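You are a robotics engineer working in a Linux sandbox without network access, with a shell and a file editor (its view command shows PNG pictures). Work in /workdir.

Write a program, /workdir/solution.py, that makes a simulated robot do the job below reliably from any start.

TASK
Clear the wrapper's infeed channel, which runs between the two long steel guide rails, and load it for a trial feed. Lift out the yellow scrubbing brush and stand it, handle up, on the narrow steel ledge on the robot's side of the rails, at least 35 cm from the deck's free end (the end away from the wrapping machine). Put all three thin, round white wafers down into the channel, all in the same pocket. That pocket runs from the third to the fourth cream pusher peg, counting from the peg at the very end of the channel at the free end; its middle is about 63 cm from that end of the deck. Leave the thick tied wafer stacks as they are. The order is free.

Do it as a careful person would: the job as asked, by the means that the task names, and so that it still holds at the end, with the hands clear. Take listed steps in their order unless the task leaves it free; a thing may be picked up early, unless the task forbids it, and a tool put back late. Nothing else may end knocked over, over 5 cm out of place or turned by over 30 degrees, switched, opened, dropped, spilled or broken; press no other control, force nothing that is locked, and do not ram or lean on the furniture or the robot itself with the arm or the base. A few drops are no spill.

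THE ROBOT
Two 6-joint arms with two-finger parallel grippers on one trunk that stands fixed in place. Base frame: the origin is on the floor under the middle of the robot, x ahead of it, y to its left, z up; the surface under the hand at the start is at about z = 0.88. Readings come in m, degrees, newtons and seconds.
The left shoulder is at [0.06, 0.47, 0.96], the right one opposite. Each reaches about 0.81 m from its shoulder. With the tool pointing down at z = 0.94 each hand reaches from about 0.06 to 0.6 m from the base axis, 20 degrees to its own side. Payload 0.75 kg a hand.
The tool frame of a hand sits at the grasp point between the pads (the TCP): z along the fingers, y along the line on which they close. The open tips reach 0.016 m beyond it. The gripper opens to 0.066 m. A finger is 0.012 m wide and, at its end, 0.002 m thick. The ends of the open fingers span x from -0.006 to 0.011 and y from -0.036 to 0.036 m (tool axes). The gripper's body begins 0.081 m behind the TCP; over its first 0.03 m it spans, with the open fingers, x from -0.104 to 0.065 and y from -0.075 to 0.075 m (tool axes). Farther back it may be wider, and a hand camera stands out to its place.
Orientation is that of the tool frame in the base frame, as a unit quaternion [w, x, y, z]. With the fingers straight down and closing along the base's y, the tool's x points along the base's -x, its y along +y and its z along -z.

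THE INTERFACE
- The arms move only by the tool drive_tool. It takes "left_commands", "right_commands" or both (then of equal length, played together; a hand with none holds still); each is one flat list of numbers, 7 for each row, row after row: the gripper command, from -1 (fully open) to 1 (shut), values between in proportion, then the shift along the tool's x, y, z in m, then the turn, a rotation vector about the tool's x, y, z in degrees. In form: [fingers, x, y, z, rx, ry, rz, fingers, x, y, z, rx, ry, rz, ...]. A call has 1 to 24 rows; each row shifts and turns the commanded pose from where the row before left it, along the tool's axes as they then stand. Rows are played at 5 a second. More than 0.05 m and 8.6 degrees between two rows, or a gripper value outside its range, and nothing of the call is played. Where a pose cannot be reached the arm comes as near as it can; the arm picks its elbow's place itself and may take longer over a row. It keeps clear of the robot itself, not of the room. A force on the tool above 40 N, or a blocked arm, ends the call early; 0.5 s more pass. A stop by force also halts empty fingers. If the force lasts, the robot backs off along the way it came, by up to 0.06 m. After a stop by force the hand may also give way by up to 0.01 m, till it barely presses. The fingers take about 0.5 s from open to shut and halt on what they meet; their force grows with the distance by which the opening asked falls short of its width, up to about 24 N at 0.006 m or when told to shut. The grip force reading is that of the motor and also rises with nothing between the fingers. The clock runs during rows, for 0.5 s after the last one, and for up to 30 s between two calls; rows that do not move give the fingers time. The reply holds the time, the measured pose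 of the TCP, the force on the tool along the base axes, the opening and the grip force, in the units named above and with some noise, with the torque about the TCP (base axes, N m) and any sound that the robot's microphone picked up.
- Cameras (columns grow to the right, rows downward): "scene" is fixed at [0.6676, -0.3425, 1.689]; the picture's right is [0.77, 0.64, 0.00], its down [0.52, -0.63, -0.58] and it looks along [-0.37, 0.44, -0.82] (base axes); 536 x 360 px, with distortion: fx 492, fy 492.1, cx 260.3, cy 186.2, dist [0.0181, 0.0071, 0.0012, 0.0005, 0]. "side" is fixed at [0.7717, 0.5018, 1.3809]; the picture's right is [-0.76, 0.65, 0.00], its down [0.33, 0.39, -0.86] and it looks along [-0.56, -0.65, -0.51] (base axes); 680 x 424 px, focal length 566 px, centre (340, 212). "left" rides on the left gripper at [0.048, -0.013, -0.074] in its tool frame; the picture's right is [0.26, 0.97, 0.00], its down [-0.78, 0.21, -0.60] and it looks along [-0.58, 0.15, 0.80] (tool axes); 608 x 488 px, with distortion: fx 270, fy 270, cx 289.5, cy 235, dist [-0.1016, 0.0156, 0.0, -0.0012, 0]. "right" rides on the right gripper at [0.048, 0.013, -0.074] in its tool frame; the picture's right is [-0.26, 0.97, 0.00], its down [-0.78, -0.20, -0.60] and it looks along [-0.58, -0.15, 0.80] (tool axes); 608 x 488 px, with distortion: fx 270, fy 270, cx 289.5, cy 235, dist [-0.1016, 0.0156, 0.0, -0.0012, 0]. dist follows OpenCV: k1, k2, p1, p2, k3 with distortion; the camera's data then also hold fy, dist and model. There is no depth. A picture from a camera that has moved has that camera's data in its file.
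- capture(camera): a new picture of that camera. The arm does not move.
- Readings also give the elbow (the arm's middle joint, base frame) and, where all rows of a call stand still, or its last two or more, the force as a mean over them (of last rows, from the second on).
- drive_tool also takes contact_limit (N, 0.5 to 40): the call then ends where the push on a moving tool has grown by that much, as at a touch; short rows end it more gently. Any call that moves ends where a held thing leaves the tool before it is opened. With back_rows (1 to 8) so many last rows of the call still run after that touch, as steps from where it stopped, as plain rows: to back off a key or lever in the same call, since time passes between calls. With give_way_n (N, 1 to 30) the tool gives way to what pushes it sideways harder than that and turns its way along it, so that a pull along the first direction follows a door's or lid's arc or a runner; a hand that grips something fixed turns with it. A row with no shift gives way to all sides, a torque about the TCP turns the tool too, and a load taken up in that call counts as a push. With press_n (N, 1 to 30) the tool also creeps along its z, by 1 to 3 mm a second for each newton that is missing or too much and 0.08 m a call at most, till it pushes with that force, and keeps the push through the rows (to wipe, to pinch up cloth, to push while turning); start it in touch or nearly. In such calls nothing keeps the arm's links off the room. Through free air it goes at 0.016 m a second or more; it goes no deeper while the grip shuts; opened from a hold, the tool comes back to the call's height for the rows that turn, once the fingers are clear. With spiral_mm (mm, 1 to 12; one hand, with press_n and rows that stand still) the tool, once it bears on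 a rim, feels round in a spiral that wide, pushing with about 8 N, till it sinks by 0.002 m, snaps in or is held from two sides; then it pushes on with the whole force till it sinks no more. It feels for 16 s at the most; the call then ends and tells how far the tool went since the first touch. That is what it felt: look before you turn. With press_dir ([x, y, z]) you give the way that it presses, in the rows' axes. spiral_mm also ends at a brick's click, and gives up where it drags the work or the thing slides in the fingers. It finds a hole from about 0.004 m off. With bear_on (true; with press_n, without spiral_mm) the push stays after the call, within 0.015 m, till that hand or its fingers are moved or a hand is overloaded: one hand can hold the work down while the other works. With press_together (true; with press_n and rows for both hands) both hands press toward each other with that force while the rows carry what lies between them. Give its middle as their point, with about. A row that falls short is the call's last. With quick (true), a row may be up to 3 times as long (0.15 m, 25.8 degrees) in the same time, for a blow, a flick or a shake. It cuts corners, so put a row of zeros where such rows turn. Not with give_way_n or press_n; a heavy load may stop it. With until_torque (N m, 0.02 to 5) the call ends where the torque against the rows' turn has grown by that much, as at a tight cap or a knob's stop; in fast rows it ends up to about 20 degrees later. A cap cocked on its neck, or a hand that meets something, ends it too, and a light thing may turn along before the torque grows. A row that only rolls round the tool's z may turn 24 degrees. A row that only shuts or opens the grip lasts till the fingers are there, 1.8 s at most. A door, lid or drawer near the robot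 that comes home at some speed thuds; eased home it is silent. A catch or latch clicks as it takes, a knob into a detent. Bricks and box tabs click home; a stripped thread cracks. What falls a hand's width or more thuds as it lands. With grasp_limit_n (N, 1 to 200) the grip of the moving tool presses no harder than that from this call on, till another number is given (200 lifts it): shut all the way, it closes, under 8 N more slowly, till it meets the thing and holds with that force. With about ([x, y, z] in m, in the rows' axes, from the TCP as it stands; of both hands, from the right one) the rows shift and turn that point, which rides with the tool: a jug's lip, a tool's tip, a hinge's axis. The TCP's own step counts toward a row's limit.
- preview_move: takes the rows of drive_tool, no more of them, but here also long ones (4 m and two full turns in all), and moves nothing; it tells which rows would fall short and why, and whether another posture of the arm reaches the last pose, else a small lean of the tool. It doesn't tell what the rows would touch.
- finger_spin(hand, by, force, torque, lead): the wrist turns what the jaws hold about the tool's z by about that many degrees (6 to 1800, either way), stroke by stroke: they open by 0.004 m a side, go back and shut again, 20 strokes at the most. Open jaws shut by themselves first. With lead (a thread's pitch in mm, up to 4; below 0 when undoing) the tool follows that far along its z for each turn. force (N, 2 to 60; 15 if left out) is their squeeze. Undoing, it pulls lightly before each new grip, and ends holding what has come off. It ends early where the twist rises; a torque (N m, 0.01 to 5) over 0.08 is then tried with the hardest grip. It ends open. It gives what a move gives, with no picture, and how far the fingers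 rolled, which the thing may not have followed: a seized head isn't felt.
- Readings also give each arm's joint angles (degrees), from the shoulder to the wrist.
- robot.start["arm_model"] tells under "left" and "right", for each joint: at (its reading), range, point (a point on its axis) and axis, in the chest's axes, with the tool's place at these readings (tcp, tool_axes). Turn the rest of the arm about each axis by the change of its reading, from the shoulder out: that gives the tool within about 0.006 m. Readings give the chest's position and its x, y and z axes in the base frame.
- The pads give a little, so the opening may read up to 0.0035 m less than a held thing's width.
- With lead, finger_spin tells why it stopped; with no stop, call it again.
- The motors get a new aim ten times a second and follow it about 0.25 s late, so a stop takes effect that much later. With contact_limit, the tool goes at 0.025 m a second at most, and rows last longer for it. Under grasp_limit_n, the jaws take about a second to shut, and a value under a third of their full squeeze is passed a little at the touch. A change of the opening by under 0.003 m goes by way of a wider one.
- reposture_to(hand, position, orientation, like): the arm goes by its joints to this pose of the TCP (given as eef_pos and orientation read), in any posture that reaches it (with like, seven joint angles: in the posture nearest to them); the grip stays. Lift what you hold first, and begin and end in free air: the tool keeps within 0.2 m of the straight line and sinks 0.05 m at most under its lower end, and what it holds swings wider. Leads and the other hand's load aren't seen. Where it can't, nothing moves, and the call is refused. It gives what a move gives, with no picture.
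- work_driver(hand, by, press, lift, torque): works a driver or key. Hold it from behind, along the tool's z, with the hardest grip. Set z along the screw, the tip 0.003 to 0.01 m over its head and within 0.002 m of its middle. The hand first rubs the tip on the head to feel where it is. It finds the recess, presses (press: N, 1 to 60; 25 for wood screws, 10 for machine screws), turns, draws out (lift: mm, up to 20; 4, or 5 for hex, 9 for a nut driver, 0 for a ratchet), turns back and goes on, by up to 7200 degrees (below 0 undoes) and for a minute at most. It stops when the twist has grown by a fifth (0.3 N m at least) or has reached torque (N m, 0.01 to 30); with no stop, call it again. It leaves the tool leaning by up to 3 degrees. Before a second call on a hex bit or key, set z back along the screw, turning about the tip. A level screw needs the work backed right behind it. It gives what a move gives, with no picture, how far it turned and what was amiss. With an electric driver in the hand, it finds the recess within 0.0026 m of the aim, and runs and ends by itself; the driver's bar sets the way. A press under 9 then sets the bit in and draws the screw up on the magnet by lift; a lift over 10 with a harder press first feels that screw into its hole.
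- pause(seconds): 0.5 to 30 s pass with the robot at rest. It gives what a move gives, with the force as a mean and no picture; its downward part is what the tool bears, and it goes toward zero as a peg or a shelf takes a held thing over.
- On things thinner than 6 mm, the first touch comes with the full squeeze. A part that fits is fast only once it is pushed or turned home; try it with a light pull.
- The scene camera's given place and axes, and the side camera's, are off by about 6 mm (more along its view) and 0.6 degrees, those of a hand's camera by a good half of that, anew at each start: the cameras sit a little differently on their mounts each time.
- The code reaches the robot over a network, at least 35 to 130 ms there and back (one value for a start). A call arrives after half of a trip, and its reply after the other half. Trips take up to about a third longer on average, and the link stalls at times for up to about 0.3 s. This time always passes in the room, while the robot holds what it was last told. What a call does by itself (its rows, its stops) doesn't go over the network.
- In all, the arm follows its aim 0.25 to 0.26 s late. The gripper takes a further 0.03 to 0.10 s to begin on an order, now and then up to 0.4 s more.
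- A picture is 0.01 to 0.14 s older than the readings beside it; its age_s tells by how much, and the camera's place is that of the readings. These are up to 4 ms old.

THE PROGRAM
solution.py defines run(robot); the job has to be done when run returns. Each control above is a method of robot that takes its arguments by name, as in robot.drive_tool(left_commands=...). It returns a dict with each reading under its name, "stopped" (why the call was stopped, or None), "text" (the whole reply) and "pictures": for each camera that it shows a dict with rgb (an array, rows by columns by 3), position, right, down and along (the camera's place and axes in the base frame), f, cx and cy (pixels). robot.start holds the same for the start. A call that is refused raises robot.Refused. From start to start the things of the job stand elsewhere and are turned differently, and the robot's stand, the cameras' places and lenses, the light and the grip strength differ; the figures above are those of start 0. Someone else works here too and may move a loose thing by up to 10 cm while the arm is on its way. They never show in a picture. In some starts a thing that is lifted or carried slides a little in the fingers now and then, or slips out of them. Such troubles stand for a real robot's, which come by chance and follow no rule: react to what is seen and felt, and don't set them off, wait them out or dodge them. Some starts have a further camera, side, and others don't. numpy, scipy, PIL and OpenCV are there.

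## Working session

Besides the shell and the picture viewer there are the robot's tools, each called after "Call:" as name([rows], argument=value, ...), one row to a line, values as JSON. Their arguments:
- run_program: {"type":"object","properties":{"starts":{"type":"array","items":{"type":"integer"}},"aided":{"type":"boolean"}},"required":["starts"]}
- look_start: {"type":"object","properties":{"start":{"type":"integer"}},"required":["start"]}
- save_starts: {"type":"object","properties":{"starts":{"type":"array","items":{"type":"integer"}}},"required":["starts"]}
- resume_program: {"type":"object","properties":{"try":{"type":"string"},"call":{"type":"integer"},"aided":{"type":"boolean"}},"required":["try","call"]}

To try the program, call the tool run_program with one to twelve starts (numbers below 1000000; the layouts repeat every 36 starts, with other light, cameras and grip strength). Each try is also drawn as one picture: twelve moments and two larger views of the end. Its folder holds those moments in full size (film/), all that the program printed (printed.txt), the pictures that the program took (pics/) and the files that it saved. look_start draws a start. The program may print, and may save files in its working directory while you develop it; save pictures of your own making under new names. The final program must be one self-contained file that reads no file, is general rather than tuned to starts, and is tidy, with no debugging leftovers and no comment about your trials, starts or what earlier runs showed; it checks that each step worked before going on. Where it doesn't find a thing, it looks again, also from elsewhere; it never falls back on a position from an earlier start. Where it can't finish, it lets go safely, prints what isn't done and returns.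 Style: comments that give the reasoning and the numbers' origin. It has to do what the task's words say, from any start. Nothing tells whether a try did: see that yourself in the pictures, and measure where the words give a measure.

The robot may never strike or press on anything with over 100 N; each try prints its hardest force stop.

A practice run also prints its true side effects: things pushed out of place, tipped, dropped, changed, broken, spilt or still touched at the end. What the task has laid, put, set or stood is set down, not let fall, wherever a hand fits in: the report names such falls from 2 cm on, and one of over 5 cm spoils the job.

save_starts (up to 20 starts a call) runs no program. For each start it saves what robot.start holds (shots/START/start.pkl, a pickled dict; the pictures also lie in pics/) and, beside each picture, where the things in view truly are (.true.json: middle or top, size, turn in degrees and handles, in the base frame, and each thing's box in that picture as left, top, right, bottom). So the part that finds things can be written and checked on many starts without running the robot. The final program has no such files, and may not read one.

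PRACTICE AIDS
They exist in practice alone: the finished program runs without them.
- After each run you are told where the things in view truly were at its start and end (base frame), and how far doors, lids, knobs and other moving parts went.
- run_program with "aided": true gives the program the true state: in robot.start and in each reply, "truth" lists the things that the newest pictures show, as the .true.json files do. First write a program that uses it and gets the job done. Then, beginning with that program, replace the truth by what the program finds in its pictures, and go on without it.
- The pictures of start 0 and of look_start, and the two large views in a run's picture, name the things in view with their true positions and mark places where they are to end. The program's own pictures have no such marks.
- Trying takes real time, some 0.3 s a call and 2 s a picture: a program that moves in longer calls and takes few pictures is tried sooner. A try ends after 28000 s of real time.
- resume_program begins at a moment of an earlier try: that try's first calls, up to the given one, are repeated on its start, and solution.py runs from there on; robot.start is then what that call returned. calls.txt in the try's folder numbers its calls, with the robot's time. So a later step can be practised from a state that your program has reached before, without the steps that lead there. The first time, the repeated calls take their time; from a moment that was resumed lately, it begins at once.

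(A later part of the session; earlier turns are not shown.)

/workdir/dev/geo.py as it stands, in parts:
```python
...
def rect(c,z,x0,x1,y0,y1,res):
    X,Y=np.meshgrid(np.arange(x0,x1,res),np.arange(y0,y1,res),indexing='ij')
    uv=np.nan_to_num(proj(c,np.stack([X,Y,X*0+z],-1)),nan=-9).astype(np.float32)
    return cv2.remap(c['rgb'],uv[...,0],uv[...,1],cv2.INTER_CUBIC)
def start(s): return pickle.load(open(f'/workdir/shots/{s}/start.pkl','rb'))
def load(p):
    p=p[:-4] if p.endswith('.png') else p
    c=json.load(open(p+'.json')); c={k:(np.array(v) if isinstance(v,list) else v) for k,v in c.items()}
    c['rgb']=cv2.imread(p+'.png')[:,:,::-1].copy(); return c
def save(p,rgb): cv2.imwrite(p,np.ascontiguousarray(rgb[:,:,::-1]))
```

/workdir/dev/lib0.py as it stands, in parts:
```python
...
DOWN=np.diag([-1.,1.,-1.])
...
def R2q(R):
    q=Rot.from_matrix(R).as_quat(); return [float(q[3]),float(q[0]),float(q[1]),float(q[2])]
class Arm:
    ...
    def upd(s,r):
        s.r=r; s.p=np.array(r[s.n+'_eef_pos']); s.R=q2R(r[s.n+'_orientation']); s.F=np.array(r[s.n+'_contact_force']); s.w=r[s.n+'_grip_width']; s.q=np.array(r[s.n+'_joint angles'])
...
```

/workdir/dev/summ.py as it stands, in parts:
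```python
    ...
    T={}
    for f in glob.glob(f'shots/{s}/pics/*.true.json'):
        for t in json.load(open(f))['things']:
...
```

```bash
cd /workdir; ls runs/004_start0 runs/004_start0/pics; cut -c1-400 runs/004_start0/printed.txt | grep -v "^left" | head -70; head -5 runs/004_start0/calls.txt | cut -c1-300
```

```text
runs/004_start0:
calls.txt
film
film.png
pics
printed.txt
solution.py

runs/004_start0/pics:
000_left.json
000_left.png
000_right.json
000_right.png
000_scene.json
000_scene.png
000_side.json
000_side.png
005_right.json
005_right.png
008_right.json
008_right.png
010_right.json
010_right.png
011_side.json
011_side.png
015_right.json
015_right.png
017_right.json
017_right.png
019_right.json
019_right.png
020_side.json
020_side.png
/workdir/runs/004_start0 ['.link', 'solution.py', 'printed.txt', 'pics'] ['Refused', 'start']
 r t 1.3 p [ 0.355  -0.1982  1.046 ] err [ 0.   1.8 -4. ] [-0.6  0.8 -0.1] F [11.8 11.9  6.9] w 0.066 0.0 
clock: 1.3
right_eef_pos: [0.355, -0.1982, 1.046]
right_orientation: [-0.007, 0.001, 1.0, -0.005]
right_contact_force: [11.8, 11.9, 6.9]
right_moment: [-0.33, 0.25, -0.03]
right_grip_width: 0.066
right_grasp_force: 0.0
right_joint angles: [42.6, 8.8, 0.0, 81.5, 0.2, 90.7, 42.6]
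right_elbow: [0.1353, -0.4002, 1.2458]
right joints allow a turn about the tool's z of: [130.0, -210.0]
chest position: [0.0001, 0.0001, 0.96]
chest axes: [[1.0, 0.0, 0.0], [0.0, 1.0, 0.0], [0.0, 0.0, 1.0]]
dict_keys(['stopped', 'text', 'clock', 'left_eef_pos', 'left_orientation', 'left_contact_force', 'left_moment', 'left_grip_width', 'left_grasp_force', 'left_joint angles', 'left_elbow', 'right_eef_pos', 'right_orientation', 'right_contact_force', 'right_moment', 'right_grip_width', 'right_grasp_force', 'right_joint angles', 'right_elbow', "right joints allow a turn about the tool's z of", 'chest p
 r t 2.1 p [ 0.3548 -0.1986  1.0451] err [-0.2  1.4 -4.9] [-0.7  0.9 -0.1] F [8.5 7.8 4.1] w 0.066 0.1 
 r t 2.8 p [ 0.3548 -0.1986  1.0451] err [-0.2  1.4 -4.9] [-0.7  0.9 -0.1] F [8.4 8.9 2.8] w 0.066 0.1 
 r t 3.6 p [ 0.3547 -0.1987  1.0452] err [-0.3  1.3 -4.8] [-0.6  0.9 -0.1] F [7.4 7.7 2.6] w 0.066 0.1 
taken dict_keys(['stopped', 'text', 'taken', 'truth', 'pictures'])
 r t 5.1 p [ 0.3531 -0.2004  1.0031] err [-1.9 -0.4  3.1] [ 0.2 -0.7 -0.1] F [-14.2  -9.9  -5.3] w 0.066 0.1 
 r t 6.5 p [ 0.3552 -0.1202  0.9384] err [  0.2  -0.2 -11.6] [-1.1  1.4  0.1] F [13.1 15.8  0.8] w 0.066 0.1 
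 r t 8.0 p [ 0.3567 -0.1966  1.0108] err [ 1.7  3.4 -9.2] [-0.3  0.5  0.1] F [11.1 11.9  0.3] w 0.066 0.1 
 r t 10.3 p [ 0.536  -0.1999  1.0201] err [-14.    0.1   0.1] [ 0.3 -0.1  0.1] F [-13.1  -5.5  -3.1] w 0.066 0.1 
 r t 13.4 p [ 0.5373 -0.1997  1.0027] err [-12.7   0.3 -17.3] [-0.7  1.7 -0.2] F [ 1.2 -0.1 -4.7] w 0.066 0.1 
 r t 14.7 p [ 0.5353 -0.2008  0.9412] err [-14.7  -0.8 -18.8] [-0.9  2.   0. ] F [27.8 15.8  3.2] w 0.066 0.0 
 r t 16.0 p [ 0.5353 -0.2007  1.0229] err [-14.7  -0.7 -27.1] [ 0.2 -0.1  0. ] F [-10.2  -6.5  -2.3] w 0.066 0.1 
{'stopped': None, 'text': 'right hand would fall short: row 2 (row 2: the arm is stretched; short by 0.298 m and 0.0 degrees; no clear posture reaches the last pose from here)', 'right hand would fall short': 'row 2 (row 2: the arm is stretched; short by 0.298 m and 0.0 degrees; no clear posture reaches the last pose from here)', 'truth': [{'name': 'scrubbing brush', 'centre': [0.55, 0.022, 0.922]
1 1.3 s drive_tool
2 2.1 s drive_tool
3 2.8 s drive_tool
4 3.6 s drive_tool
5 3.7 s capture
```

```bash
cd /workdir; cat > dev/tile.py <<'E'
import sys,cv2,numpy as np,os
out=sys.argv[1]; nc=int(sys.argv[2]); fs=sys.argv[3:]
ims=[cv2.imread(f) for f in fs]
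H=max(i.shape[0] for i in ims); W=max(i.shape[1] for i in ims)
T=[]
for i,f in zip(ims,fs):
    t=np.zeros((H,W,3),np.uint8); t[:i.shape[0],:i.shape[1]]=i; cv2.putText(t,os.path.basename(f)[:-4],(5,18),0,0.55,(0,255,0),1); T.append(t)
while len(T)%nc: T.append(T[0]*0)
im=np.vstack([np.hstack(T[i:i+nc]) for i in range(0,len(T),nc)])
s=float(os.environ.get('S',1))
if s!=1: im=cv2.resize(im,None,fx=s,fy=s,interpolation=cv2.INTER_AREA if s<1 else cv2.INTER_CUBIC)
cv2.imwrite(out,im)
E
cd runs/004_start0/pics; python3 /workdir/dev/tile.py /workdir/pics/a.png 3 005_right.png 008_right.png 010_right.png 015_right.png 017_right.png 019_right.png
```

```text
(no output)
```

View /workdir/pics/a.png

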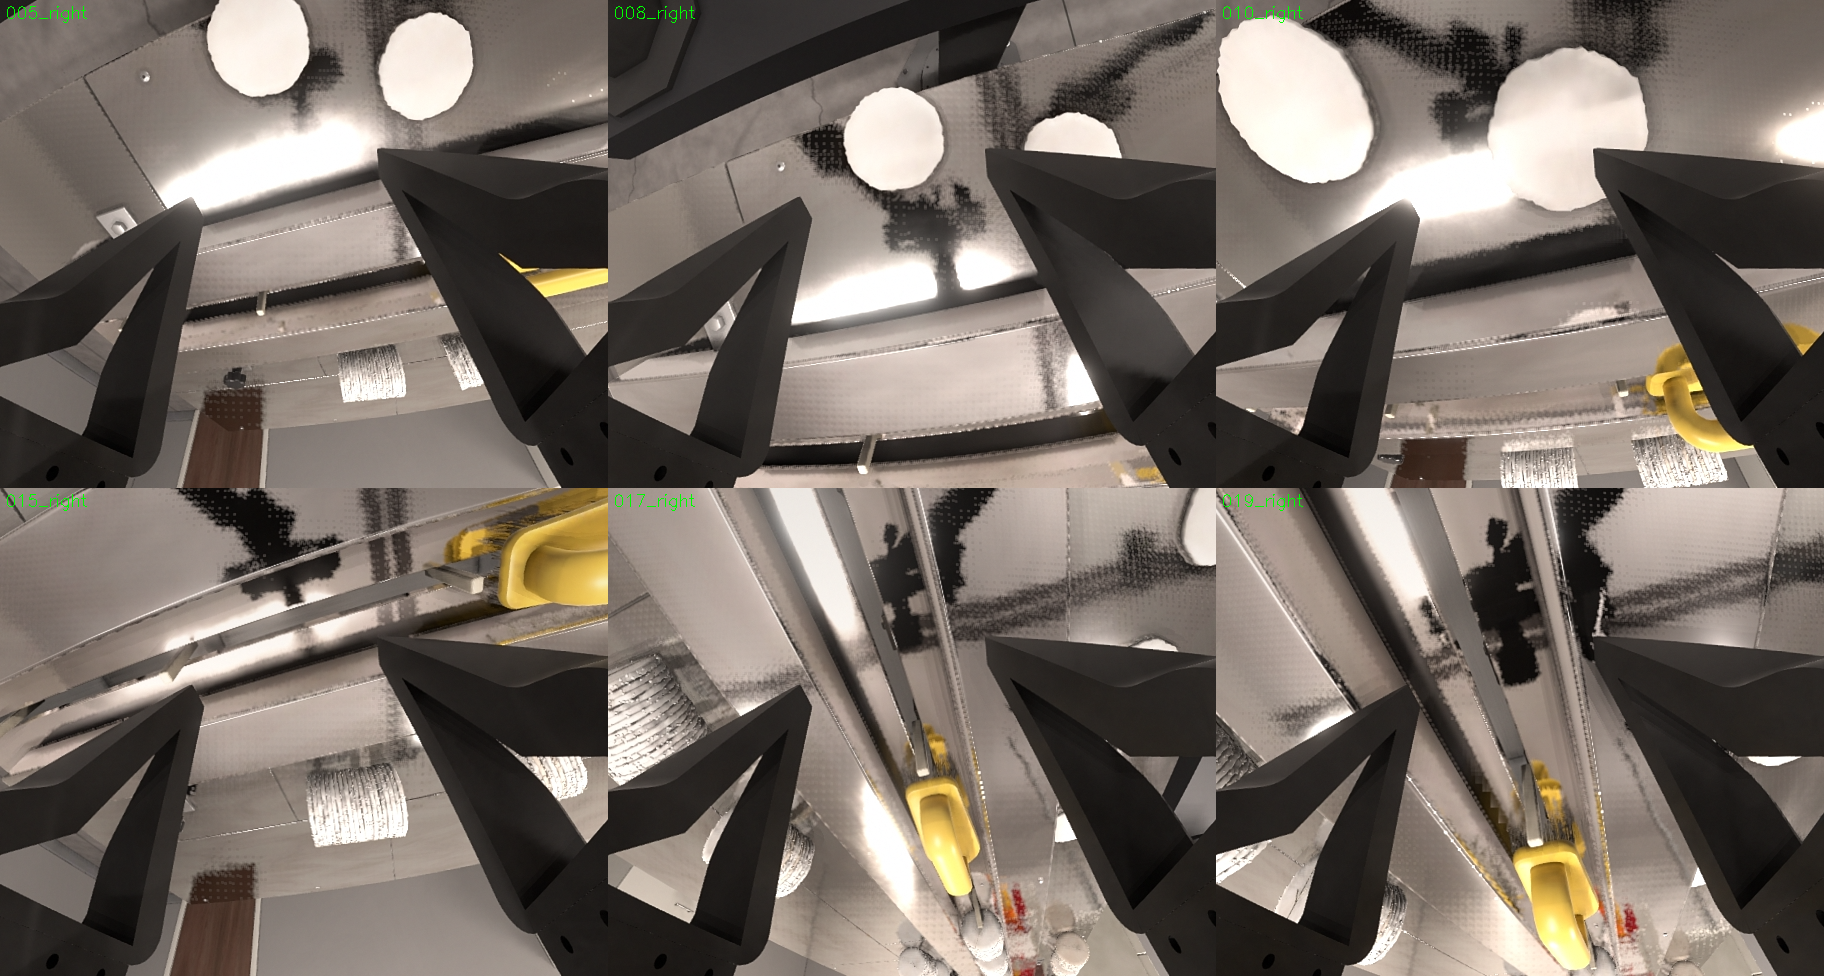

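```bash
cd /workdir; cat > dev/e2.py <<'E'
def run(robot):
    L=Arm(robot,'left'); R=Arm(robot,'right')
    def go(p,Rm=None,**k):
        R.go(p,Rm,**k); print('      q',R.q, R.r['right_moment'])
    P=np.array([0.4,-0.2,1.05])
    go(P,DOWN)
    for i in range(3):
        go(P+[0,0,-0.03]); go(P)
    for i in range(2):
        go(P+[0.1,0,0]); go(P)
    for i in range(8): go(P+[0,0,0.002*(i+1)])
    for i in range(8): go(P+[0.002*(i+1),0,0.016])
    for i in range(4): go(P+[0.016,0.002*(i+1),0.016])
    r=robot.reposture_to(hand='right',position=list(P),orientation=R2q(DOWN)); R.upd(r); print(R.p,R.q,r['clock'])
    R.cp=P; go(P); go(P+[0,0,-0.03]); go(P)
    print('end'+' '*1500)
E
cat dev/lib0.py dev/e2.py > solution.py
```

```text
(no output)
```

Call:
run_program(starts=[0])

```text
start 0: the program ran to its end; ended at 32 s after 35 calls; force stops 0; side effects: none; picture: runs/005_start0/film.png
truly, at the start (base frame, m): scrubbing brush middle [0.55, 0.022, 0.922], turned 90.0 degrees; rear ledge top [0.355, 0.32, 0.88], turned 90.0 degrees; single sago wafer middle [0.395, 0.118, 0.882], turned -166.0 degrees; tail feed pocket top [0.55, 0.027, 0.88], turned 90.0 degrees; single sago wafer middle [0.355, -0.089, 0.882], turned 59.0 degrees; single sago wafer middle [0.303, -0.206, 0.882], turned -84.0 degrees; wafer crumb middle [0.452, 0.162, 0.926], turned 95.0 degrees; chain pusher middle [0.55, -0.08, 0.882], slid to -0.0 (shut -0.104, open 0.004); chain pusher middle [0.55, -0.295, 0.882], slid to -0.0 (shut -0.104, open 0.004); chain pusher middle [0.55, 0.135, 0.882], slid to -0.0 (shut -0.104, open 0.004); chain carrier middle [0.546, -0.08, 0.794], slid to 0.0 (shut -0.46, open 1.653); chain pusher middle [0.55, 0.35, 0.882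], slid to -0.0 (shut -0.104, open 0.004); chain carrier middle [0.546, 0.253, 0.794], slid to 0.0 (shut -0.793, open 1.32)
truly, at the end (base frame, m): scrubbing brush middle [0.55, 0.022, 0.922], turned 90.0 degrees; rear ledge top [0.355, 0.32, 0.88], turned 90.0 degrees; single sago wafer middle [0.395, 0.118, 0.882], turned -166.0 degrees; tail feed pocket top [0.55, 0.027, 0.88], turned 90.0 degrees; single sago wafer middle [0.355, -0.089, 0.882], turned 59.0 degrees; single sago wafer middle [0.303, -0.206, 0.882], turned -84.0 degrees; chain pusher middle [0.55, -0.295, 0.882], slid to -0.0 (shut -0.104, open 0.004); chain pusher middle [0.55, -0.08, 0.882], slid to -0.0 (shut -0.104, open 0.004); chain carrier middle [0.546, -0.08, 0.794], slid to 0.0 (shut -0.46, open 1.653); chain pusher middle [0.55, 0.135, 0.882], slid to -0.0 (shut -0.104, open 0.004); long tied wafer stack middle [0.74, -0.19, 0.917], turned 84.0 degrees; chain pusher middle [0.55, -0.509, 0.873], slid to -0.0 (shut -0.095, open 0.013); tail clamp knob middle [0.722, -0.41, 0.906], turned to 0.0 degrees (shut 0.0, open 180.0); long tied wafer stack middle [0.75, -0.02, 0.917], turned 102.0 degrees; chain pusher middle [0.55, 0.35, 0.882], slid to -0.0 (shut -0.104, open 0.004); chain carrier middle [0.546, 0.253, 0.794], slid to 0.0 (shut -0.793, open 1.32)
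truly, parts that move: chain pusher slides from -104 (shut) to 4 (open) mm: -0 at the start, -0 to -0 on the way, -0 at the end; chain carrier slides from -460 (shut) to 1653 (open) mm: 0 at the start, 0 to 0 on the way, 0 at the end; chain carrier slides from -793 (shut) to 1320 (open) mm: 0 at the start, 0 to 0 on the way, 0 at the end; chain pusher slides from -95 (shut) to 13 (open) mm: -0 at the start, -0 to -0 on the way, -0 at the end; tail clamp knob turns from 0 (shut) to 180 (open) degrees: 0 at the start, 0 to 0 on the way, 0 at the end
8  0.  64.2  0.3 97.5 37.1] [0.25, -0.34, 0.06]
 r t 27.5 p [ 0.4153 -0.1965  1.0681] err [-0.7 -2.5  2.1] [ 0.5 -0.2  0.1] F [-15.2 -11.7 -10.1] w 0.066 0.1 
      q [37.5 18.1  0.  63.9  0.3 97.6 37.3] [0.27, -0.29, 0.03]
 r t 28.2 p [ 0.4153 -0.1935  1.0677] err [-0.7 -1.5  1.7] [ 0.5 -0.2  0.1] F [-14.  -11.1 -10.2] w 0.066 0.1 
      q [37.7 18.5  0.  63.5  0.3 97.6 37.6] [0.28, -0.35, 0.06]
[ 0.4033 -0.1991  1.0331] [38.2 17.2  0.  72.1  0.3 93.1 38. ] 29.2
 r t 30.0 p [ 0.4029 -0.1994  1.0326] err [  2.9   0.6 -17.4] [-1.1  1.9  0.1] F [17.2 12.7  5.9] w 0.066 0.1 
      q [38.2 17.1  0.  72.4  0.3 93.  38. ] [-0.24, 0.31, 0.0]
 r t 31.0 p [ 0.4009 -0.1998  1.003 ] err [  0.9   0.2 -17. ] [-1.3  1.9  0.1] F [15.2 10.5  3. ] w 0.066 0.0 
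      q [38.3 16.9  0.  78.3  0.3 87.1 38.1] [-0.21, 0.31, 0.03]
 r t 31.9 p [ 0.4009 -0.1995  1.0295] err [  0.9   0.5 -20.5] [-1.5  1.9  0.1] F [ 0.  -0.3 -7.7] w 0.066 0.0 
      q [38.4 16.9  0.  73.3  0.  92.3 38.2] [0.34, -0.26, -0.01]
end
```

```bash
cd /workdir; d=$(ls -d runs/* | tail -1); paste - - < $d/printed.txt | cut -c1-200 | sed 's/  */ /g; s/w 0.066 0.[01]//'
```

```text
 r t 1.4 p [ 0.3974 -0.1991 1.0558] err [-2.6 0.9 5.8] [ 0.1 -0.1 -0.2] F [-4. -2.4 2.1]  	 q [38.8 14.6 0. 71.6 0. 93.7 38.9] [-0.24, 0.33, -0.02]
 r t 2.4 p [ 0.3993 -0.1988 1.026 ] err [-0.7 1.2 6. ] [ 0.2 -0.3 -0.2] F [1.7 1.6 6.6]  	 q [38.6 14.6 0. 77.2 0. 87.8 38.8] [-0.25, 0.29, -0.05]
 r t 3.3 p [ 0.3992 -0.2003 1.0509] err [-0.8 -0.3 0.9] [ 0. -0.1 -0.2] F [-12.6 -8.6 -7.9]  	 q [38.5 14.6 0. 72.4 0. 92.8 38.6] [0.26, -0.29, -0.03]
 r t 4.3 p [ 0.4002 -0.1999 1.0261] err [0.2 0.1 6.1] [ 0.2 -0.3 -0.2] F [1.1 2. 5.8]  	 q [38.5 14.6 0. 77.1 0. 87.9 38.6] [-0.22, 0.33, -0.03]
 r t 5.3 p [ 0.3991 -0.2003 1.0503] err [-0.9 -0.3 0.3] [ 0. 0. -0.2] F [-11.9 -9.5 -6.7]  	 q [38.5 14.7 0. 72.5 0. 92.9 38.6] [0.23, -0.33, 0.01]
 r t 6.3 p [ 0.3999 -0.1998 1.0257] err [-0.1 0.2 5.7] [ 0.1 -0.2 -0.2] F [2.9 2.3 6.2]  	 q [38.5 14.7 0. 77.2 0. 88. 38.6] [-0.24, 0.31, 0.0]
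 r t 7.2 p [ 0.3988 -0.2007 1.0494] err [-1.2 -0.7 -0.6] [-0.1 0.1 -0.2] F [-10.9 -9.4 -7.8]  	 q [38.5 14.7 0. 72.6 0. 92.8 38.6] [0.24, -0.28, 0.03]
 r t 8.6 p [ 0.4988 -0.2002 1.0521] err [-1.2 -0.2 2.1] [ 0. -0.1 -0.2] F [-22.2 -12.9 -10.9] w 0.066 0.2 	 q [ 31.6 37.1 0. 35.8 0. 107.1 31.8] [0.13, -0.32, -0.03]
 r t 10.0 p [ 0.4032 -0.1995 1.0398] err [ 3.2 0.5 -10.2] [-0.7 1.1 0.2] F [14.5 12.2 5.7]  	 q [38.2 16.4 0. 72. 0.2 93. 38. ] [-0.27, 0.26, 0.08]
 r t 11.4 p [ 0.4988 -0.1988 1.053 ] err [-1.2 1.2 3. ] [ 0.3 -0.1 0.1] F [-20.8 -12.6 -11.4]  	 q [ 31.6 37.2 0. 35.4 0.3 107.2 31.6] [0.1, -0.28, -0.08]
 r t 12.7 p [ 0.4049 -0.1993 1.0415] err [ 4.9 0.7 -8.5] [-0.6 1.3 0.1] F [15.2 11.4 5. ]  	 q [38. 16.7 0. 71.2 0.3 93.4 37.9] [-0.24, 0.28, 0.03]
 r t 13.5 p [ 0.4035 -0.1994 1.0417] err [ 3.5 0.6 -10.3] [-0.6 1.3 0.2] F [15.5 11.3 4.9]  	 q [38.1 16.4 0. 71.6 0.3 93.3 37.9] [-0.06, 0.12, 0.02]
 r t 14.3 p [ 0.4032 -0.1996 1.0419] err [ 3.2 0.4 -12.1] [-0.6 1.3 0.2] F [ 7.9 5.2 -2.7]  	 q [38.1 16.4 0. 71.6 0.3 93.4 37.9] [0.26, -0.33, 0.01]
 r t 15.1 p [ 0.402 -0.2002 1.0425] err [ 2. -0.2 -13.5] [-0.8 1.5 0.2] F [ 1.9 0.6 -8.1]  	 q [38.1 16.4 0. 71.5 0.3 93.8 37.9] [0.29, -0.33, 0.0]
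 r t 15.8 p [ 0.4023 -0.1997 1.0451] err [ 2.3 0.3 -12.9] [-0.7 1.4 0.2] F [ 0.4 -0.5 -8. ]  	 q [38.1 16.3 0. 71. 0.3 94.2 37.9] [0.28, -0.34, 0.02]
 r t 16.6 p [ 0.4021 -0.1999 1.0483] err [ 2.1 0.1 -11.7] [-0.6 1.3 0.2] F [-0.4 -1.7 -8.9]  	 q [38.1 16.3 0. 70.5 0.3 94.6 38. ] [0.23, -0.31, 0.04]
 r t 17.4 p [ 0.4021 -0.2002 1.0492] err [ 2.1 -0.2 -12.8] [-0.7 1.3 0.2] F [-0.3 -0.2 -8.5]  	 q [38.2 16.3 0. 70.3 0.3 94.9 38. ] [0.31, -0.3, 0.0]
 r t 18.2 p [ 0.4022 -0.1997 1.0526] err [ 2.2 0.3 -11.4] [-0.6 1.1 0.2] F [-1.5 -1.5 -8.1]  	 q [38.2 16.3 0. 69.7 0.3 95.3 38. ] [0.26, -0.31, 0.03]
 r t 18.9 p [ 0.4019 -0.2001 1.0546] err [ 1.9 -0.1 -11.4] [-0.6 1.1 0.2] F [-0.1 -1.4 -8.3]  	 q [38.2 16.3 0. 69.3 0.3 95.8 38. ] [0.3, -0.34, 0.02]
 r t 19.7 p [ 0.4025 -0.1995 1.0574] err [ 0.5 0.5 -8.6] [-0.5 0.9 0.2] F [-3.1 -2. -8.6]  	 q [38.2 16.3 0. 68.8 0.3 95.9 38. ] [0.28, -0.31, -0.02]
 r t 20.5 p [ 0.4039 -0.1996 1.0596] err [-0.1 0.4 -6.4] [-0.2 0.7 0.1] F [-5.7 -4.8 -8.6]  	 q [38.1 16.2 0. 68.4 0.3 96.1 37.9] [0.25, -0.31, -0.03]
 r t 21.3 p [ 0.4051 -0.1997 1.0628] err [-0.9 0.3 -3.2] [0. 0.5 0.1] F [-9.4 -5.8 -8. ]  	 q [37.9 16.2 0. 67.8 0.3 96.3 37.8] [0.25, -0.31, -0.03]
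 r t 22.0 p [ 0.407 -0.2003 1.0659] err [-1. -0.3 -0.1] [0.3 0.1 0.1] F [-13.1 -9.4 -9.5]  	 q [37.7 16.3 0. 67.2 0.3 96.5 37.6] [0.27, -0.36, -0.03]
 r t 22.8 p [ 0.4082 -0.2005 1.0686] err [-1.8 -0.5 2.6] [ 0.5 -0.2 0.1] F [-14.8 -10.6 -9.1]  	 q [37.6 16.3 0. 66.6 0.3 96.7 37.5] [0.27, -0.33, -0.02]
 r t 23.6 p [ 0.4095 -0.2005 1.068 ] err [-2.5 -0.5 2. ] [ 0.5 -0.2 0.1] F [-14.9 -9.4 -9.1] w 0.066 0.2 	 q [37.5 16.5 0. 66.4 0.3 96.7 37.4] [0.32, -0.36, -0.03]
 r t 24.4 p [ 0.4116 -0.2 1.068 ] err [-2.4 0. 2. ] [ 0.5 -0.2 0.1] F [-15.1 -10.6 -9.1]  	 q [37.4 16.9 0. 65.8 0.3 96.9 37.3] [0.28, -0.33, -0.02]
 r t 25.1 p [ 0.4137 -0.201 1.0691] err [-2.3 -1. 3.1] [ 0.5 -0.2 0.1] F [-14.7 -10.8 -9.6]  	 q [37.1 17.2 0. 65.2 0.3 97.2 37. ] [0.27, -0.34, -0.03]
 r t 25.9 p [ 0.415 -0.2003 1.069 ] err [-1. -2.3 3. ] [ 0.5 -0.2 0.1] F [-14. -12.8 -9.7]  	 q [37.1 17.5 0. 64.8 0.3 97.2 37. ] [0.29, -0.35, 0.05]
 r t 26.7 p [ 0.4157 -0.1986 1.069 ] err [-0.3 -2.6 3. ] [ 0.5 -0.2 0.1] F [-15.7 -11.7 -10.4]  	 q [37.2 17.8 0. 64.2 0.3 97.5 37.1] [0.25, -0.34, 0.06]
 r t 27.5 p [ 0.4153 -0.1965 1.0681] err [-0.7 -2.5 2.1] [ 0.5 -0.2 0.1] F [-15.2 -11.7 -10.1]  	 q [37.5 18.1 0. 63.9 0.3 97.6 37.3] [0.27, -0.29, 0.03]
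 r t 28.2 p [ 0.4153 -0.1935 1.0677] err [-0.7 -1.5 1.7] [ 0.5 -0.2 0.1] F [-14. -11.1 -10.2]  	 q [37.7 18.5 0. 63.5 0.3 97.6 37.6] [0.28, -0.35, 0.06]
[ 0.4033 -0.1991 1.0331] [38.2 17.2 0. 72.1 0.3 93.1 38. ] 29.2	 r t 30.0 p [ 0.4029 -0.1994 1.0326] err [ 2.9 0.6 -17.4] [-1.1 1.9 0.1] F [17.2 12.7 5.9]  
 q [38.2 17.1 0. 72.4 0.3 93. 38. ] [-0.24, 0.31, 0.0]	 r t 31.0 p [ 0.4009 -0.1998 1.003 ] err [ 0.9 0.2 -17. ] [-1.3 1.9 0.1] F [15.2 10.5 3. ]  
 q [38.3 16.9 0. 78.3 0.3 87.1 38.1] [-0.21, 0.31, 0.03]	 r t 31.9 p [ 0.4009 -0.1995 1.0295] err [ 0.9 0.5 -20.5] [-1.5 1.9 0.1] F [ 0. -0.3 -7.7]  
 q [38.4 16.9 0. 73.3 0. 92.3 38.2] [0.34, -0.26, -0.01]	end 
```

```bash
cd /workdir; ls . dev runs; cat > dev/kin.py <<'E'
import numpy as np
from scipy.spatial.transform import Rotation as Rot
def Rz(a):
    c,s=np.cos(np.radians(a)),np.sin(np.radians(a)); return np.array([[c,-s,0],[s,c,0],[0,0,1.]])
def Ry(a):
    c,s=np.cos(np.radians(a)),np.sin(np.radians(a)); return np.array([[c,0,s],[0,1.,0],[-s,0,c]])
def Rx(a):
    c,s=np.cos(np.radians(a)),np.sin(np.radians(a)); return np.array([[1.,0,0],[0,c,-s],[0,s,c]])
UP=np.array([0.06,0,0.3]); FORE=0.3; HAND=0.2
def fk(side,q):
    s=1 if side=='right' else -1
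    A=Rz(s*q[0]); B=A@Ry(q[1]); C=B@Ry(q[2]); R=C@Rz(s*q[3])@Ry(q[4])@Rz(s*q[5])
    return np.array([0.06,-s*0.47,0.96])+B@UP+C[:,2]*FORE+R[:,2]*HAND,R
E
python3 - <<'E'
import sys; sys.path.insert(0,'dev')
from geo import *; from kin import *
np.set_printoptions(precision=4,suppress=True)
for s in (0,1,7,11,15):
    d=start(s)
    for a in('left','right'):
        m=d['arm_model'][a]; q=np.delete(m['at'],2); p,R=fk(a,q)
        P=np.array(m['point'])
        print(s,a,(p-[0,0,.96]-m['tcp'])*1e3,np.abs(R.T-m['tool_axes']).max().round(4),(p-d[a+'_eef_pos'])*1e3,np.linalg.norm(P[3]-P[1]).round(4),np.linalg.norm(P[5]-P[3]).round(4),np.linalg.norm(P[5]-m['tcp']).round(4))
# mean of many rectified fixed views
def off(s):
    for f in glob.glob(f'shots/{s}/pics/*.true.json'):
        for t in json.load(open(f))['things']:
            if t['name']=='rear ledge': return t['top'][0]+0.195,round(t['top'][1]-0.2925,4)
O={s:off(s) for s in range(36)}; json.dump(O,open('dev/offs.json','w'))
out=[]
for z,rel in((0.833,0),(0.88,1),(0.925,1)):
    S=[]
    for s in range(36):
        d=start(s); ox,oy=O[s] if rel else (0.2,0)
        for c in('scene','side'):
            im=rect(d['pictures'][c],z,ox-0.35,ox+0.25-1e-6,oy-0.8,oy+0.8-1e-6,0.001).astype(np.float32)
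            im[im.sum(2)==0]=np.nan; S.append(im[::2,::1][:, ::1][:,::2] if 0 else cv2.resize(im,(1600,600))[::1,::1].astype(np.float16)[::1,::1][:,:,1])
    M=np.nanmedian(np.array(S,np.float32),0); M=np.nan_to_num(M).astype(np.uint8); M=np.dstack([M]*3).copy()
    for k in range(-3,3): cv2.putText(M,'%.1f'%(k*0.1+(0 if rel else 0.2)),(0,350+k*100),0,0.5,(0,255,0),1); M[350+k*100,:60]=(0,255,0)
    for k in range(-7,8): cv2.putText(M,'%.1f'%(k*0.1),(800+k*100,15),0,0.5,(0,255,0),1); M[:30,800+k*100]=(0,255,0)
    out.append(M[50:520] if rel else M[:450])
save('pics/a.png',np.vstack(out))
E
```

```text
.:
dev
pics
runs
shots
solution.py
start0

dev:
e1.py
e2.py
geo.py
lib0.py
mont.py
summ.py
tile.py

runs:
004_start0
005_start0
0 left [ 0.1736 -0.3814 -0.3987] 0.0009 [-0.0264 -0.2814 -0.2987] 0.3059 0.3001 0.1998
0 right [ 0.2717  0.2693 -0.2636] 0.0008 [ 0.0717  0.0693 -0.3636] 0.3059 0.3 0.1998
1 left [ 0.2136  0.3212 -0.1351] 0.0008 [ 0.2136  0.4212 -0.1351] 0.3059 0.2999 0.1998
1 right [ 0.1266  0.3872 -0.393 ] 0.0009 [ 0.2266  0.4872 -0.493 ] 0.3059 0.3 0.1997
7 left [ 0.2489 -0.4044 -0.2557] 0.0009 [ 0.1489 -0.3044 -0.0557] 0.3058 0.3001 0.1998
7 right [ 0.2954 -0.0303 -0.0658] 0.0008 [0.1954 0.1697 0.0342] 0.3058 0.3001 0.1998
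11 left [ 0.1188 -0.4213 -0.3459] 0.0008 [ 0.3188 -0.5213 -0.3459] 0.3059 0.3 0.1997
11 right [ 0.1822 -0.3093 -0.2621] 0.0008 [ 0.2822 -0.3093 -0.0621] 0.3058 0.3 0.1997
15 left [ 0.1592  0.3481 -0.232 ] 0.0008 [ 0.2592  0.3481 -0.132 ] 0.3059 0.3 0.1997
15 right [ 0.1665  0.4044 -0.3983] 0.0009 [-0.0335  0.4044 -0.4983] 0.3058 0.3 0.1997
```

View /workdir/pics/a.png

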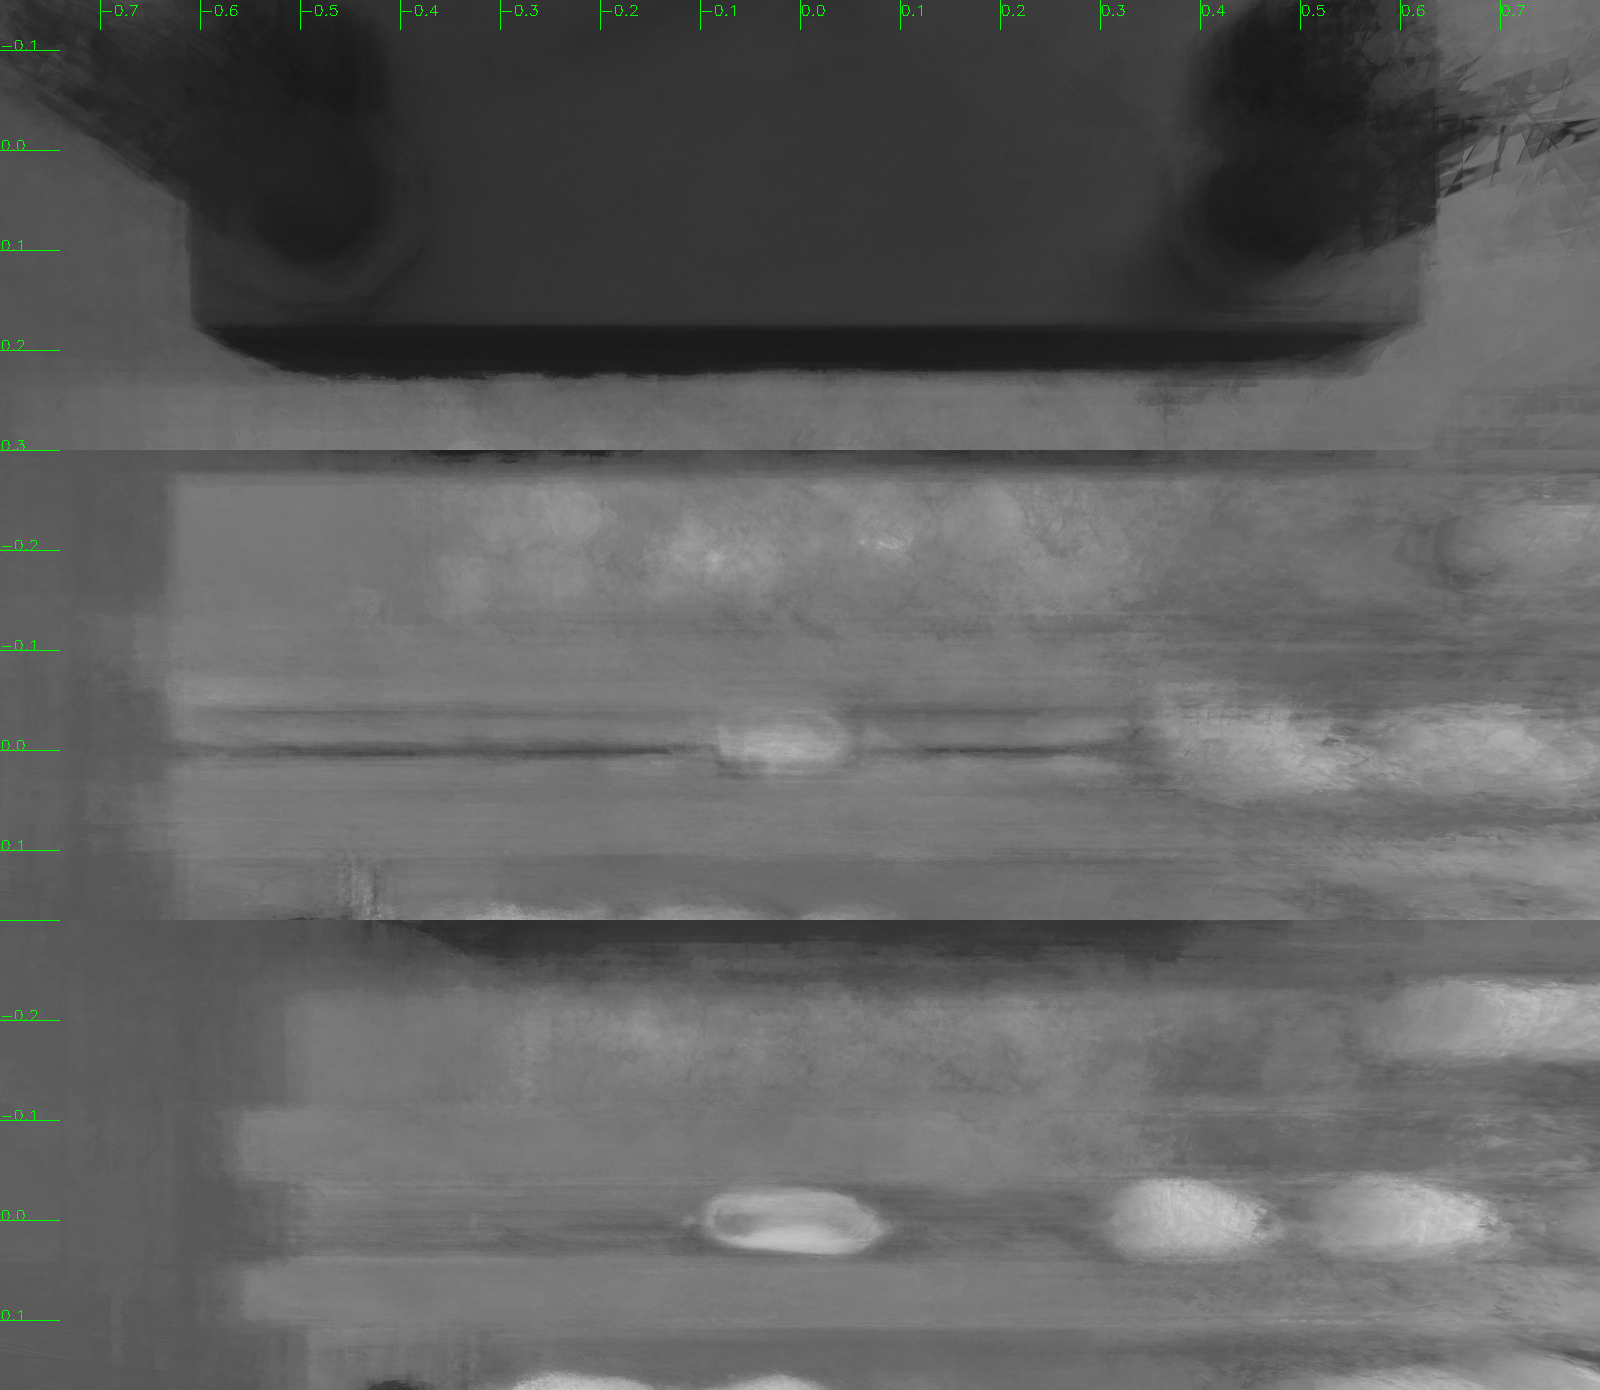

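```bash
cd /workdir; cat > dev/lib1.py <<'E'
import numpy as np, cv2, os, sys, time, pickle
from scipy.spatial.transform import Rotation as Rot
np.set_printoptions(precision=4,suppress=True,linewidth=200)
def Rz(a):
    c,s=np.cos(np.radians(a)),np.sin(np.radians(a)); return np.array([[c,-s,0],[s,c,0],[0,0,1.]])
def Ry(a):
    c,s=np.cos(np.radians(a)),np.sin(np.radians(a)); return np.array([[c,0,s],[0,1.,0],[-s,0,c]])
def Rx(a):
    c,s=np.cos(np.radians(a)),np.sin(np.radians(a)); return np.array([[1.,0,0],[0,c,-s],[0,s,c]])
DOWN=np.diag([-1.,1.,-1.])
def q2R(q): return Rot.from_quat([q[1],q[2],q[3],q[0]]).as_matrix()
def R2q(R):
    q=Rot.from_matrix(R).as_quat(); return [float(q[3]),float(q[0]),float(q[1]),float(q[2])]
UP=np.array([0.06,0,0.3]); FORE=0.3; HAND=0.1997
LO=np.array([-175,-104,2,-175,-105,-175.]); HI=np.array([175,70,178,175,126,175.])
def fk(s,q):
    A=Rz(s*q[0]); B=A@Ry(q[1]); C=B@Ry(q[2]); R=C@Rz(s*q[3])@Ry(q[4])@Rz(s*q[5])
    return np.array([0.06,-s*0.47,0.96])+B@UP+C[:,2]*FORE+R[:,2]*HAND,R
def ik(s,p,R,near=None):
    w=np.asarray(p)-R[:,2]*HAND-[0.06,-s*0.47,0.96]
    az=np.degrees(np.arctan2(w[1],w[0])); r=np.hypot(w[0],w[1]); D=np.linalg.norm(w); U=np.hypot(0.06,0.3); o=np.degrees(np.arctan2(0.06,0.3))
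    c=(D*D-U*U-FORE*FORE)/(2*U*FORE)
    if abs(c)>0.995: return None
    e=np.arccos(c); a=np.degrees(np.arctan2(r,w[2])-np.arctan2(FORE*np.sin(e),U+FORE*np.cos(e)))
    q2=a-o; q3=np.degrees(e)+o
    M=(Rz(az)@Ry(q2+q3)).T@R
    b=np.degrees(np.arccos(np.clip(M[2,2],-1,1))); a4=np.degrees(np.arctan2(M[1,2],M[0,2])); a6=np.degrees(np.arctan2(M[2,1],-M[2,0]))
    wrap=lambda x:(x+180)%360-180
    S=[np.array([s*az,q2,q3,s*a4,b,s*a6]),np.array([s*az,q2,q3,wrap(s*a4+180),-b,wrap(s*a6+180)])]
    q=S[0] if near is None else min(S,key=lambda q:np.abs(q-near).max())
    return q if np.all(q>LO+2) and np.all(q<HI-2) else None
LOG=[]
class Arm:
    def __init__(s,robot,name):
        s.robot=robot; s.n=name; s.s=1 if name=='right' else -1; s.upd(robot.start); s.cp=s.p.copy(); s.cR=s.R.copy(); s.g=-1.; s.qc=s.q.copy()
    def upd(s,r):
        s.r=r; s.p=np.array(r[s.n+'_eef_pos']); s.R=q2R(r[s.n+'_orientation']); s.F=np.array(r[s.n+'_contact_force']); s.w=r[s.n+'_grip_width']; s.q=np.delete(r[s.n+'_joint angles'],2)
    def play(s,poses,hold=0,g=None,**kw):
        if g is not None: s.g=g
        rows=[]
        for p,R in poses:
            rv=Rot.from_matrix(s.cR.T@R).as_rotvec(degrees=True)
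            rows.append([s.g,*(s.cR.T@(p-s.cp)),*rv]); s.cp,s.cR=np.array(p,float),R
        rows+=[[s.g,0,0,0,0,0,0]]*hold
        for i in range(0,len(rows),24):
            r=s.robot.drive_tool(**{s.n+'_commands':[float(v) for row in rows[i:i+24] for v in row]},**kw); s.upd(r)
            if r['stopped']: print('STOP',r['stopped']); s.cp=s.p.copy(); s.cR=s.R.copy(); break
        q=ik(s.s,s.cp,s.cR,s.q); s.qc=s.q if q is None else q
        return r
    def goq(s,q,**kw):
        n=1
        while True:
            P=[fk(s.s,s.qc+(q-s.qc)*i/n) for i in range(n+1)]
            if all(np.linalg.norm(a[0]-b[0])<0.04 and Rot.from_matrix(a[1].T@b[1]).magnitude()<np.radians(8) for a,b in zip(P,P[1:])): break
            n+=1
        return s.play(P[1:],**kw)
    def go(s,p,R=None,step=0.03,turn=8.,tag=None,**kw):
        R=s.cR if R is None else R; p=np.array(p,float)
        rv=Rot.from_matrix(s.cR.T@R).as_rotvec(degrees=True); d=p-s.cp
        n=int(max(1,np.ceil(np.linalg.norm(d)/step),np.ceil(np.linalg.norm(rv)/turn)))
        r=s.play([(s.cp+d*i/n,s.cR@Rot.from_rotvec(rv*i/n,degrees=True).as_matrix()) for i in range(1,n+1)],**kw)
        if tag is not None: s.show(tag)
        return r
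    def show(s,tag=''):
        e=Rot.from_matrix(s.R@s.cR.T).as_rotvec(degrees=True)
        print(tag,s.n[0],s.r['clock'],s.p,'err',np.round((s.p-s.cp)*1e3,1),np.round(e,1),'F',s.F,'w',s.w,s.r[s.n+'_grasp_force'])
    def snap(s,cam=None):
        r=s.robot.capture(camera=cam or s.n); c=r['pictures'][cam or s.n]
        LOG.append(dict(arm=s.n,cam=cam or s.n,q=s.q,qc=s.qc,p=s.p,R=s.R,F=s.F,w=s.w,pic=c,truth=r.get('truth'))); return c
E
cat > dev/e3.py <<'E'
def run(robot):
    rng=np.random.default_rng(1)
    W=np.array([t['centre'] for t in robot.start['truth'] if t['name']=='single sago wafer']); mid=W.mean(0)
    LAG=[]
    A={n:Arm(robot,n) for n in('left','right')}
    for a in A.values(): a.goq(np.array([0,-20,80,0,100,0.]))
    for a in A.values():
        k=0
        while k<30:
            # camera looks at the wafers from a random direction with a random roll
            look=Rz(rng.uniform(-100,100))@Ry(180-rng.uniform(0,55))@Rz(rng.uniform(-180,180))
            Rc=np.array([[0.26,0.97,0],[-0.78,0.21,-0.6],[-0.58,0.15,0.8]]).T
            R=Rot.from_matrix(look@Rx(-18)@Rc.T).as_matrix()
            p=mid+rng.uniform(-.04,.04,3)*[1,1,0]-look[:,2]*rng.uniform(0.27,0.4)-R@[0.048,0,-0.074]
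            q=ik(a.s,p,R)
            if q is None or p[2]<1.0 or q[4]<15 or abs(q[3])>120 or abs(q[0])>88 or R[2,2]>-0.2 or abs(q[5]-a.qc[5])>150: continue
            if min(fk(a.s,a.qc+(q-a.qc)*t)[0][2] for t in np.linspace(0,1,10))<1.0: continue
            q0=a.q; a.goq(q,hold=1); LAG.append((a.s,q0,a.qc,a.q,a.F)); a.snap(); k+=1
            q0=a.q; a.goq(q+rng.choice([-1,1],6)*4,hold=1); LAG.append((a.s,q0,a.qc,a.q,a.F))
        a.goq(np.array([0,-20,80,0,100,0.]))
    pickle.dump((LOG,LAG),open('log.pkl','wb'))
    print('end'+' '*1500)
E
cat dev/lib1.py dev/e3.py > solution.py
```

```text
(no output)
```

Call:
run_program(starts=[0,6], aided=true)

```text
start 0: the program ran to its end; ended at 282 s after 188 calls; force stops 0; side effects: none; picture: runs/006_start0/film.png
truly, at the start (base frame, m): scrubbing brush middle [0.55, 0.022, 0.922], turned 90.0 degrees; rear ledge top [0.355, 0.32, 0.88], turned 90.0 degrees; single sago wafer middle [0.395, 0.118, 0.882], turned -166.0 degrees; tail feed pocket top [0.55, 0.027, 0.88], turned 90.0 degrees; single sago wafer middle [0.355, -0.089, 0.882], turned 59.0 degrees; single sago wafer middle [0.303, -0.206, 0.882], turned -84.0 degrees; wafer crumb middle [0.452, 0.162, 0.926], turned 95.0 degrees; chain pusher middle [0.55, -0.08, 0.882], slid to -0.0 (shut -0.104, open 0.004); chain pusher middle [0.55, -0.295, 0.882], slid to -0.0 (shut -0.104, open 0.004); chain pusher middle [0.55, 0.135, 0.882], slid to -0.0 (shut -0.104, open 0.004); chain carrier middle [0.546, -0.08, 0.794], slid to 0.0 (shut -0.46, open 1.653); chain pusher middle [0.55, 0.35, 0.882], slid to -0.0 (shut -0.104, open 0.004); chain carrier middle [0.546, 0.253, 0.794], slid to 0.0 (shut -0.793, open 1.32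)
truly, at the end (base frame, m): scrubbing brush middle [0.55, 0.022, 0.922], turned 90.0 degrees; rear ledge top [0.355, 0.32, 0.88], turned 90.0 degrees; single sago wafer middle [0.395, 0.118, 0.882], turned -166.0 degrees; tail feed pocket top [0.55, 0.027, 0.88], turned 90.0 degrees; single sago wafer middle [0.355, -0.089, 0.882], turned 59.0 degrees; single sago wafer middle [0.303, -0.206, 0.882], turned -84.0 degrees; medium tied wafer stack middle [0.35, 0.7, 0.917], turned 90.0 degrees; fanned tied wafer stack middle [0.55, 0.404, 0.916], turned 90.0 degrees; long tied wafer stack middle [0.55, 0.617, 0.916], turned 90.0 degrees; chain pusher middle [0.55, -0.509, 0.873], slid to -0.0 (shut -0.095, open 0.013); chain pusher middle [0.55, 0.565, 0.882], slid to -0.0 (shut -0.104, open 0.004); chain pusher middle [0.55, 0.35, 0.882], slid to -0.0 (shut -0.104, open 0.004); sliding guide rail middle [0.623, 0.387, 0.903], slid to 0.0 (shut 0.0, open 0.03); chain pusher middle [0.55, -0.295, 0.882], slid to -0.0 (shut -0.104, open 0.004)
truly, parts that move: chain pusher slides from -104 (shut) to 4 (open) mm: -0 at the start, -0 to -0 on the way, -0 at the end; chain carrier slides from -460 (shut) to 1653 (open) mm: 0 at the start, 0 to 0 on the way, 0 at the end; chain carrier slides from -793 (shut) to 1320 (open) mm: 0 at the start, 0 to 0 on the way, 0 at the end; sliding guide rail slides from 0 (shut) to 30 (open) mm: 0 at the start, 0 to 0 on the way, 0 at the end; chain pusher slides from -95 (shut) to 13 (open) mm: -0 at the start, -0 to -0 on the way, -0 at the end; chain carrier slides from -890 (shut) to 1223 (open) mm: 0 at the start, 0 to 0 on the way, 0 at the end
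end

start 6: the simulator could not run this start; take another
```

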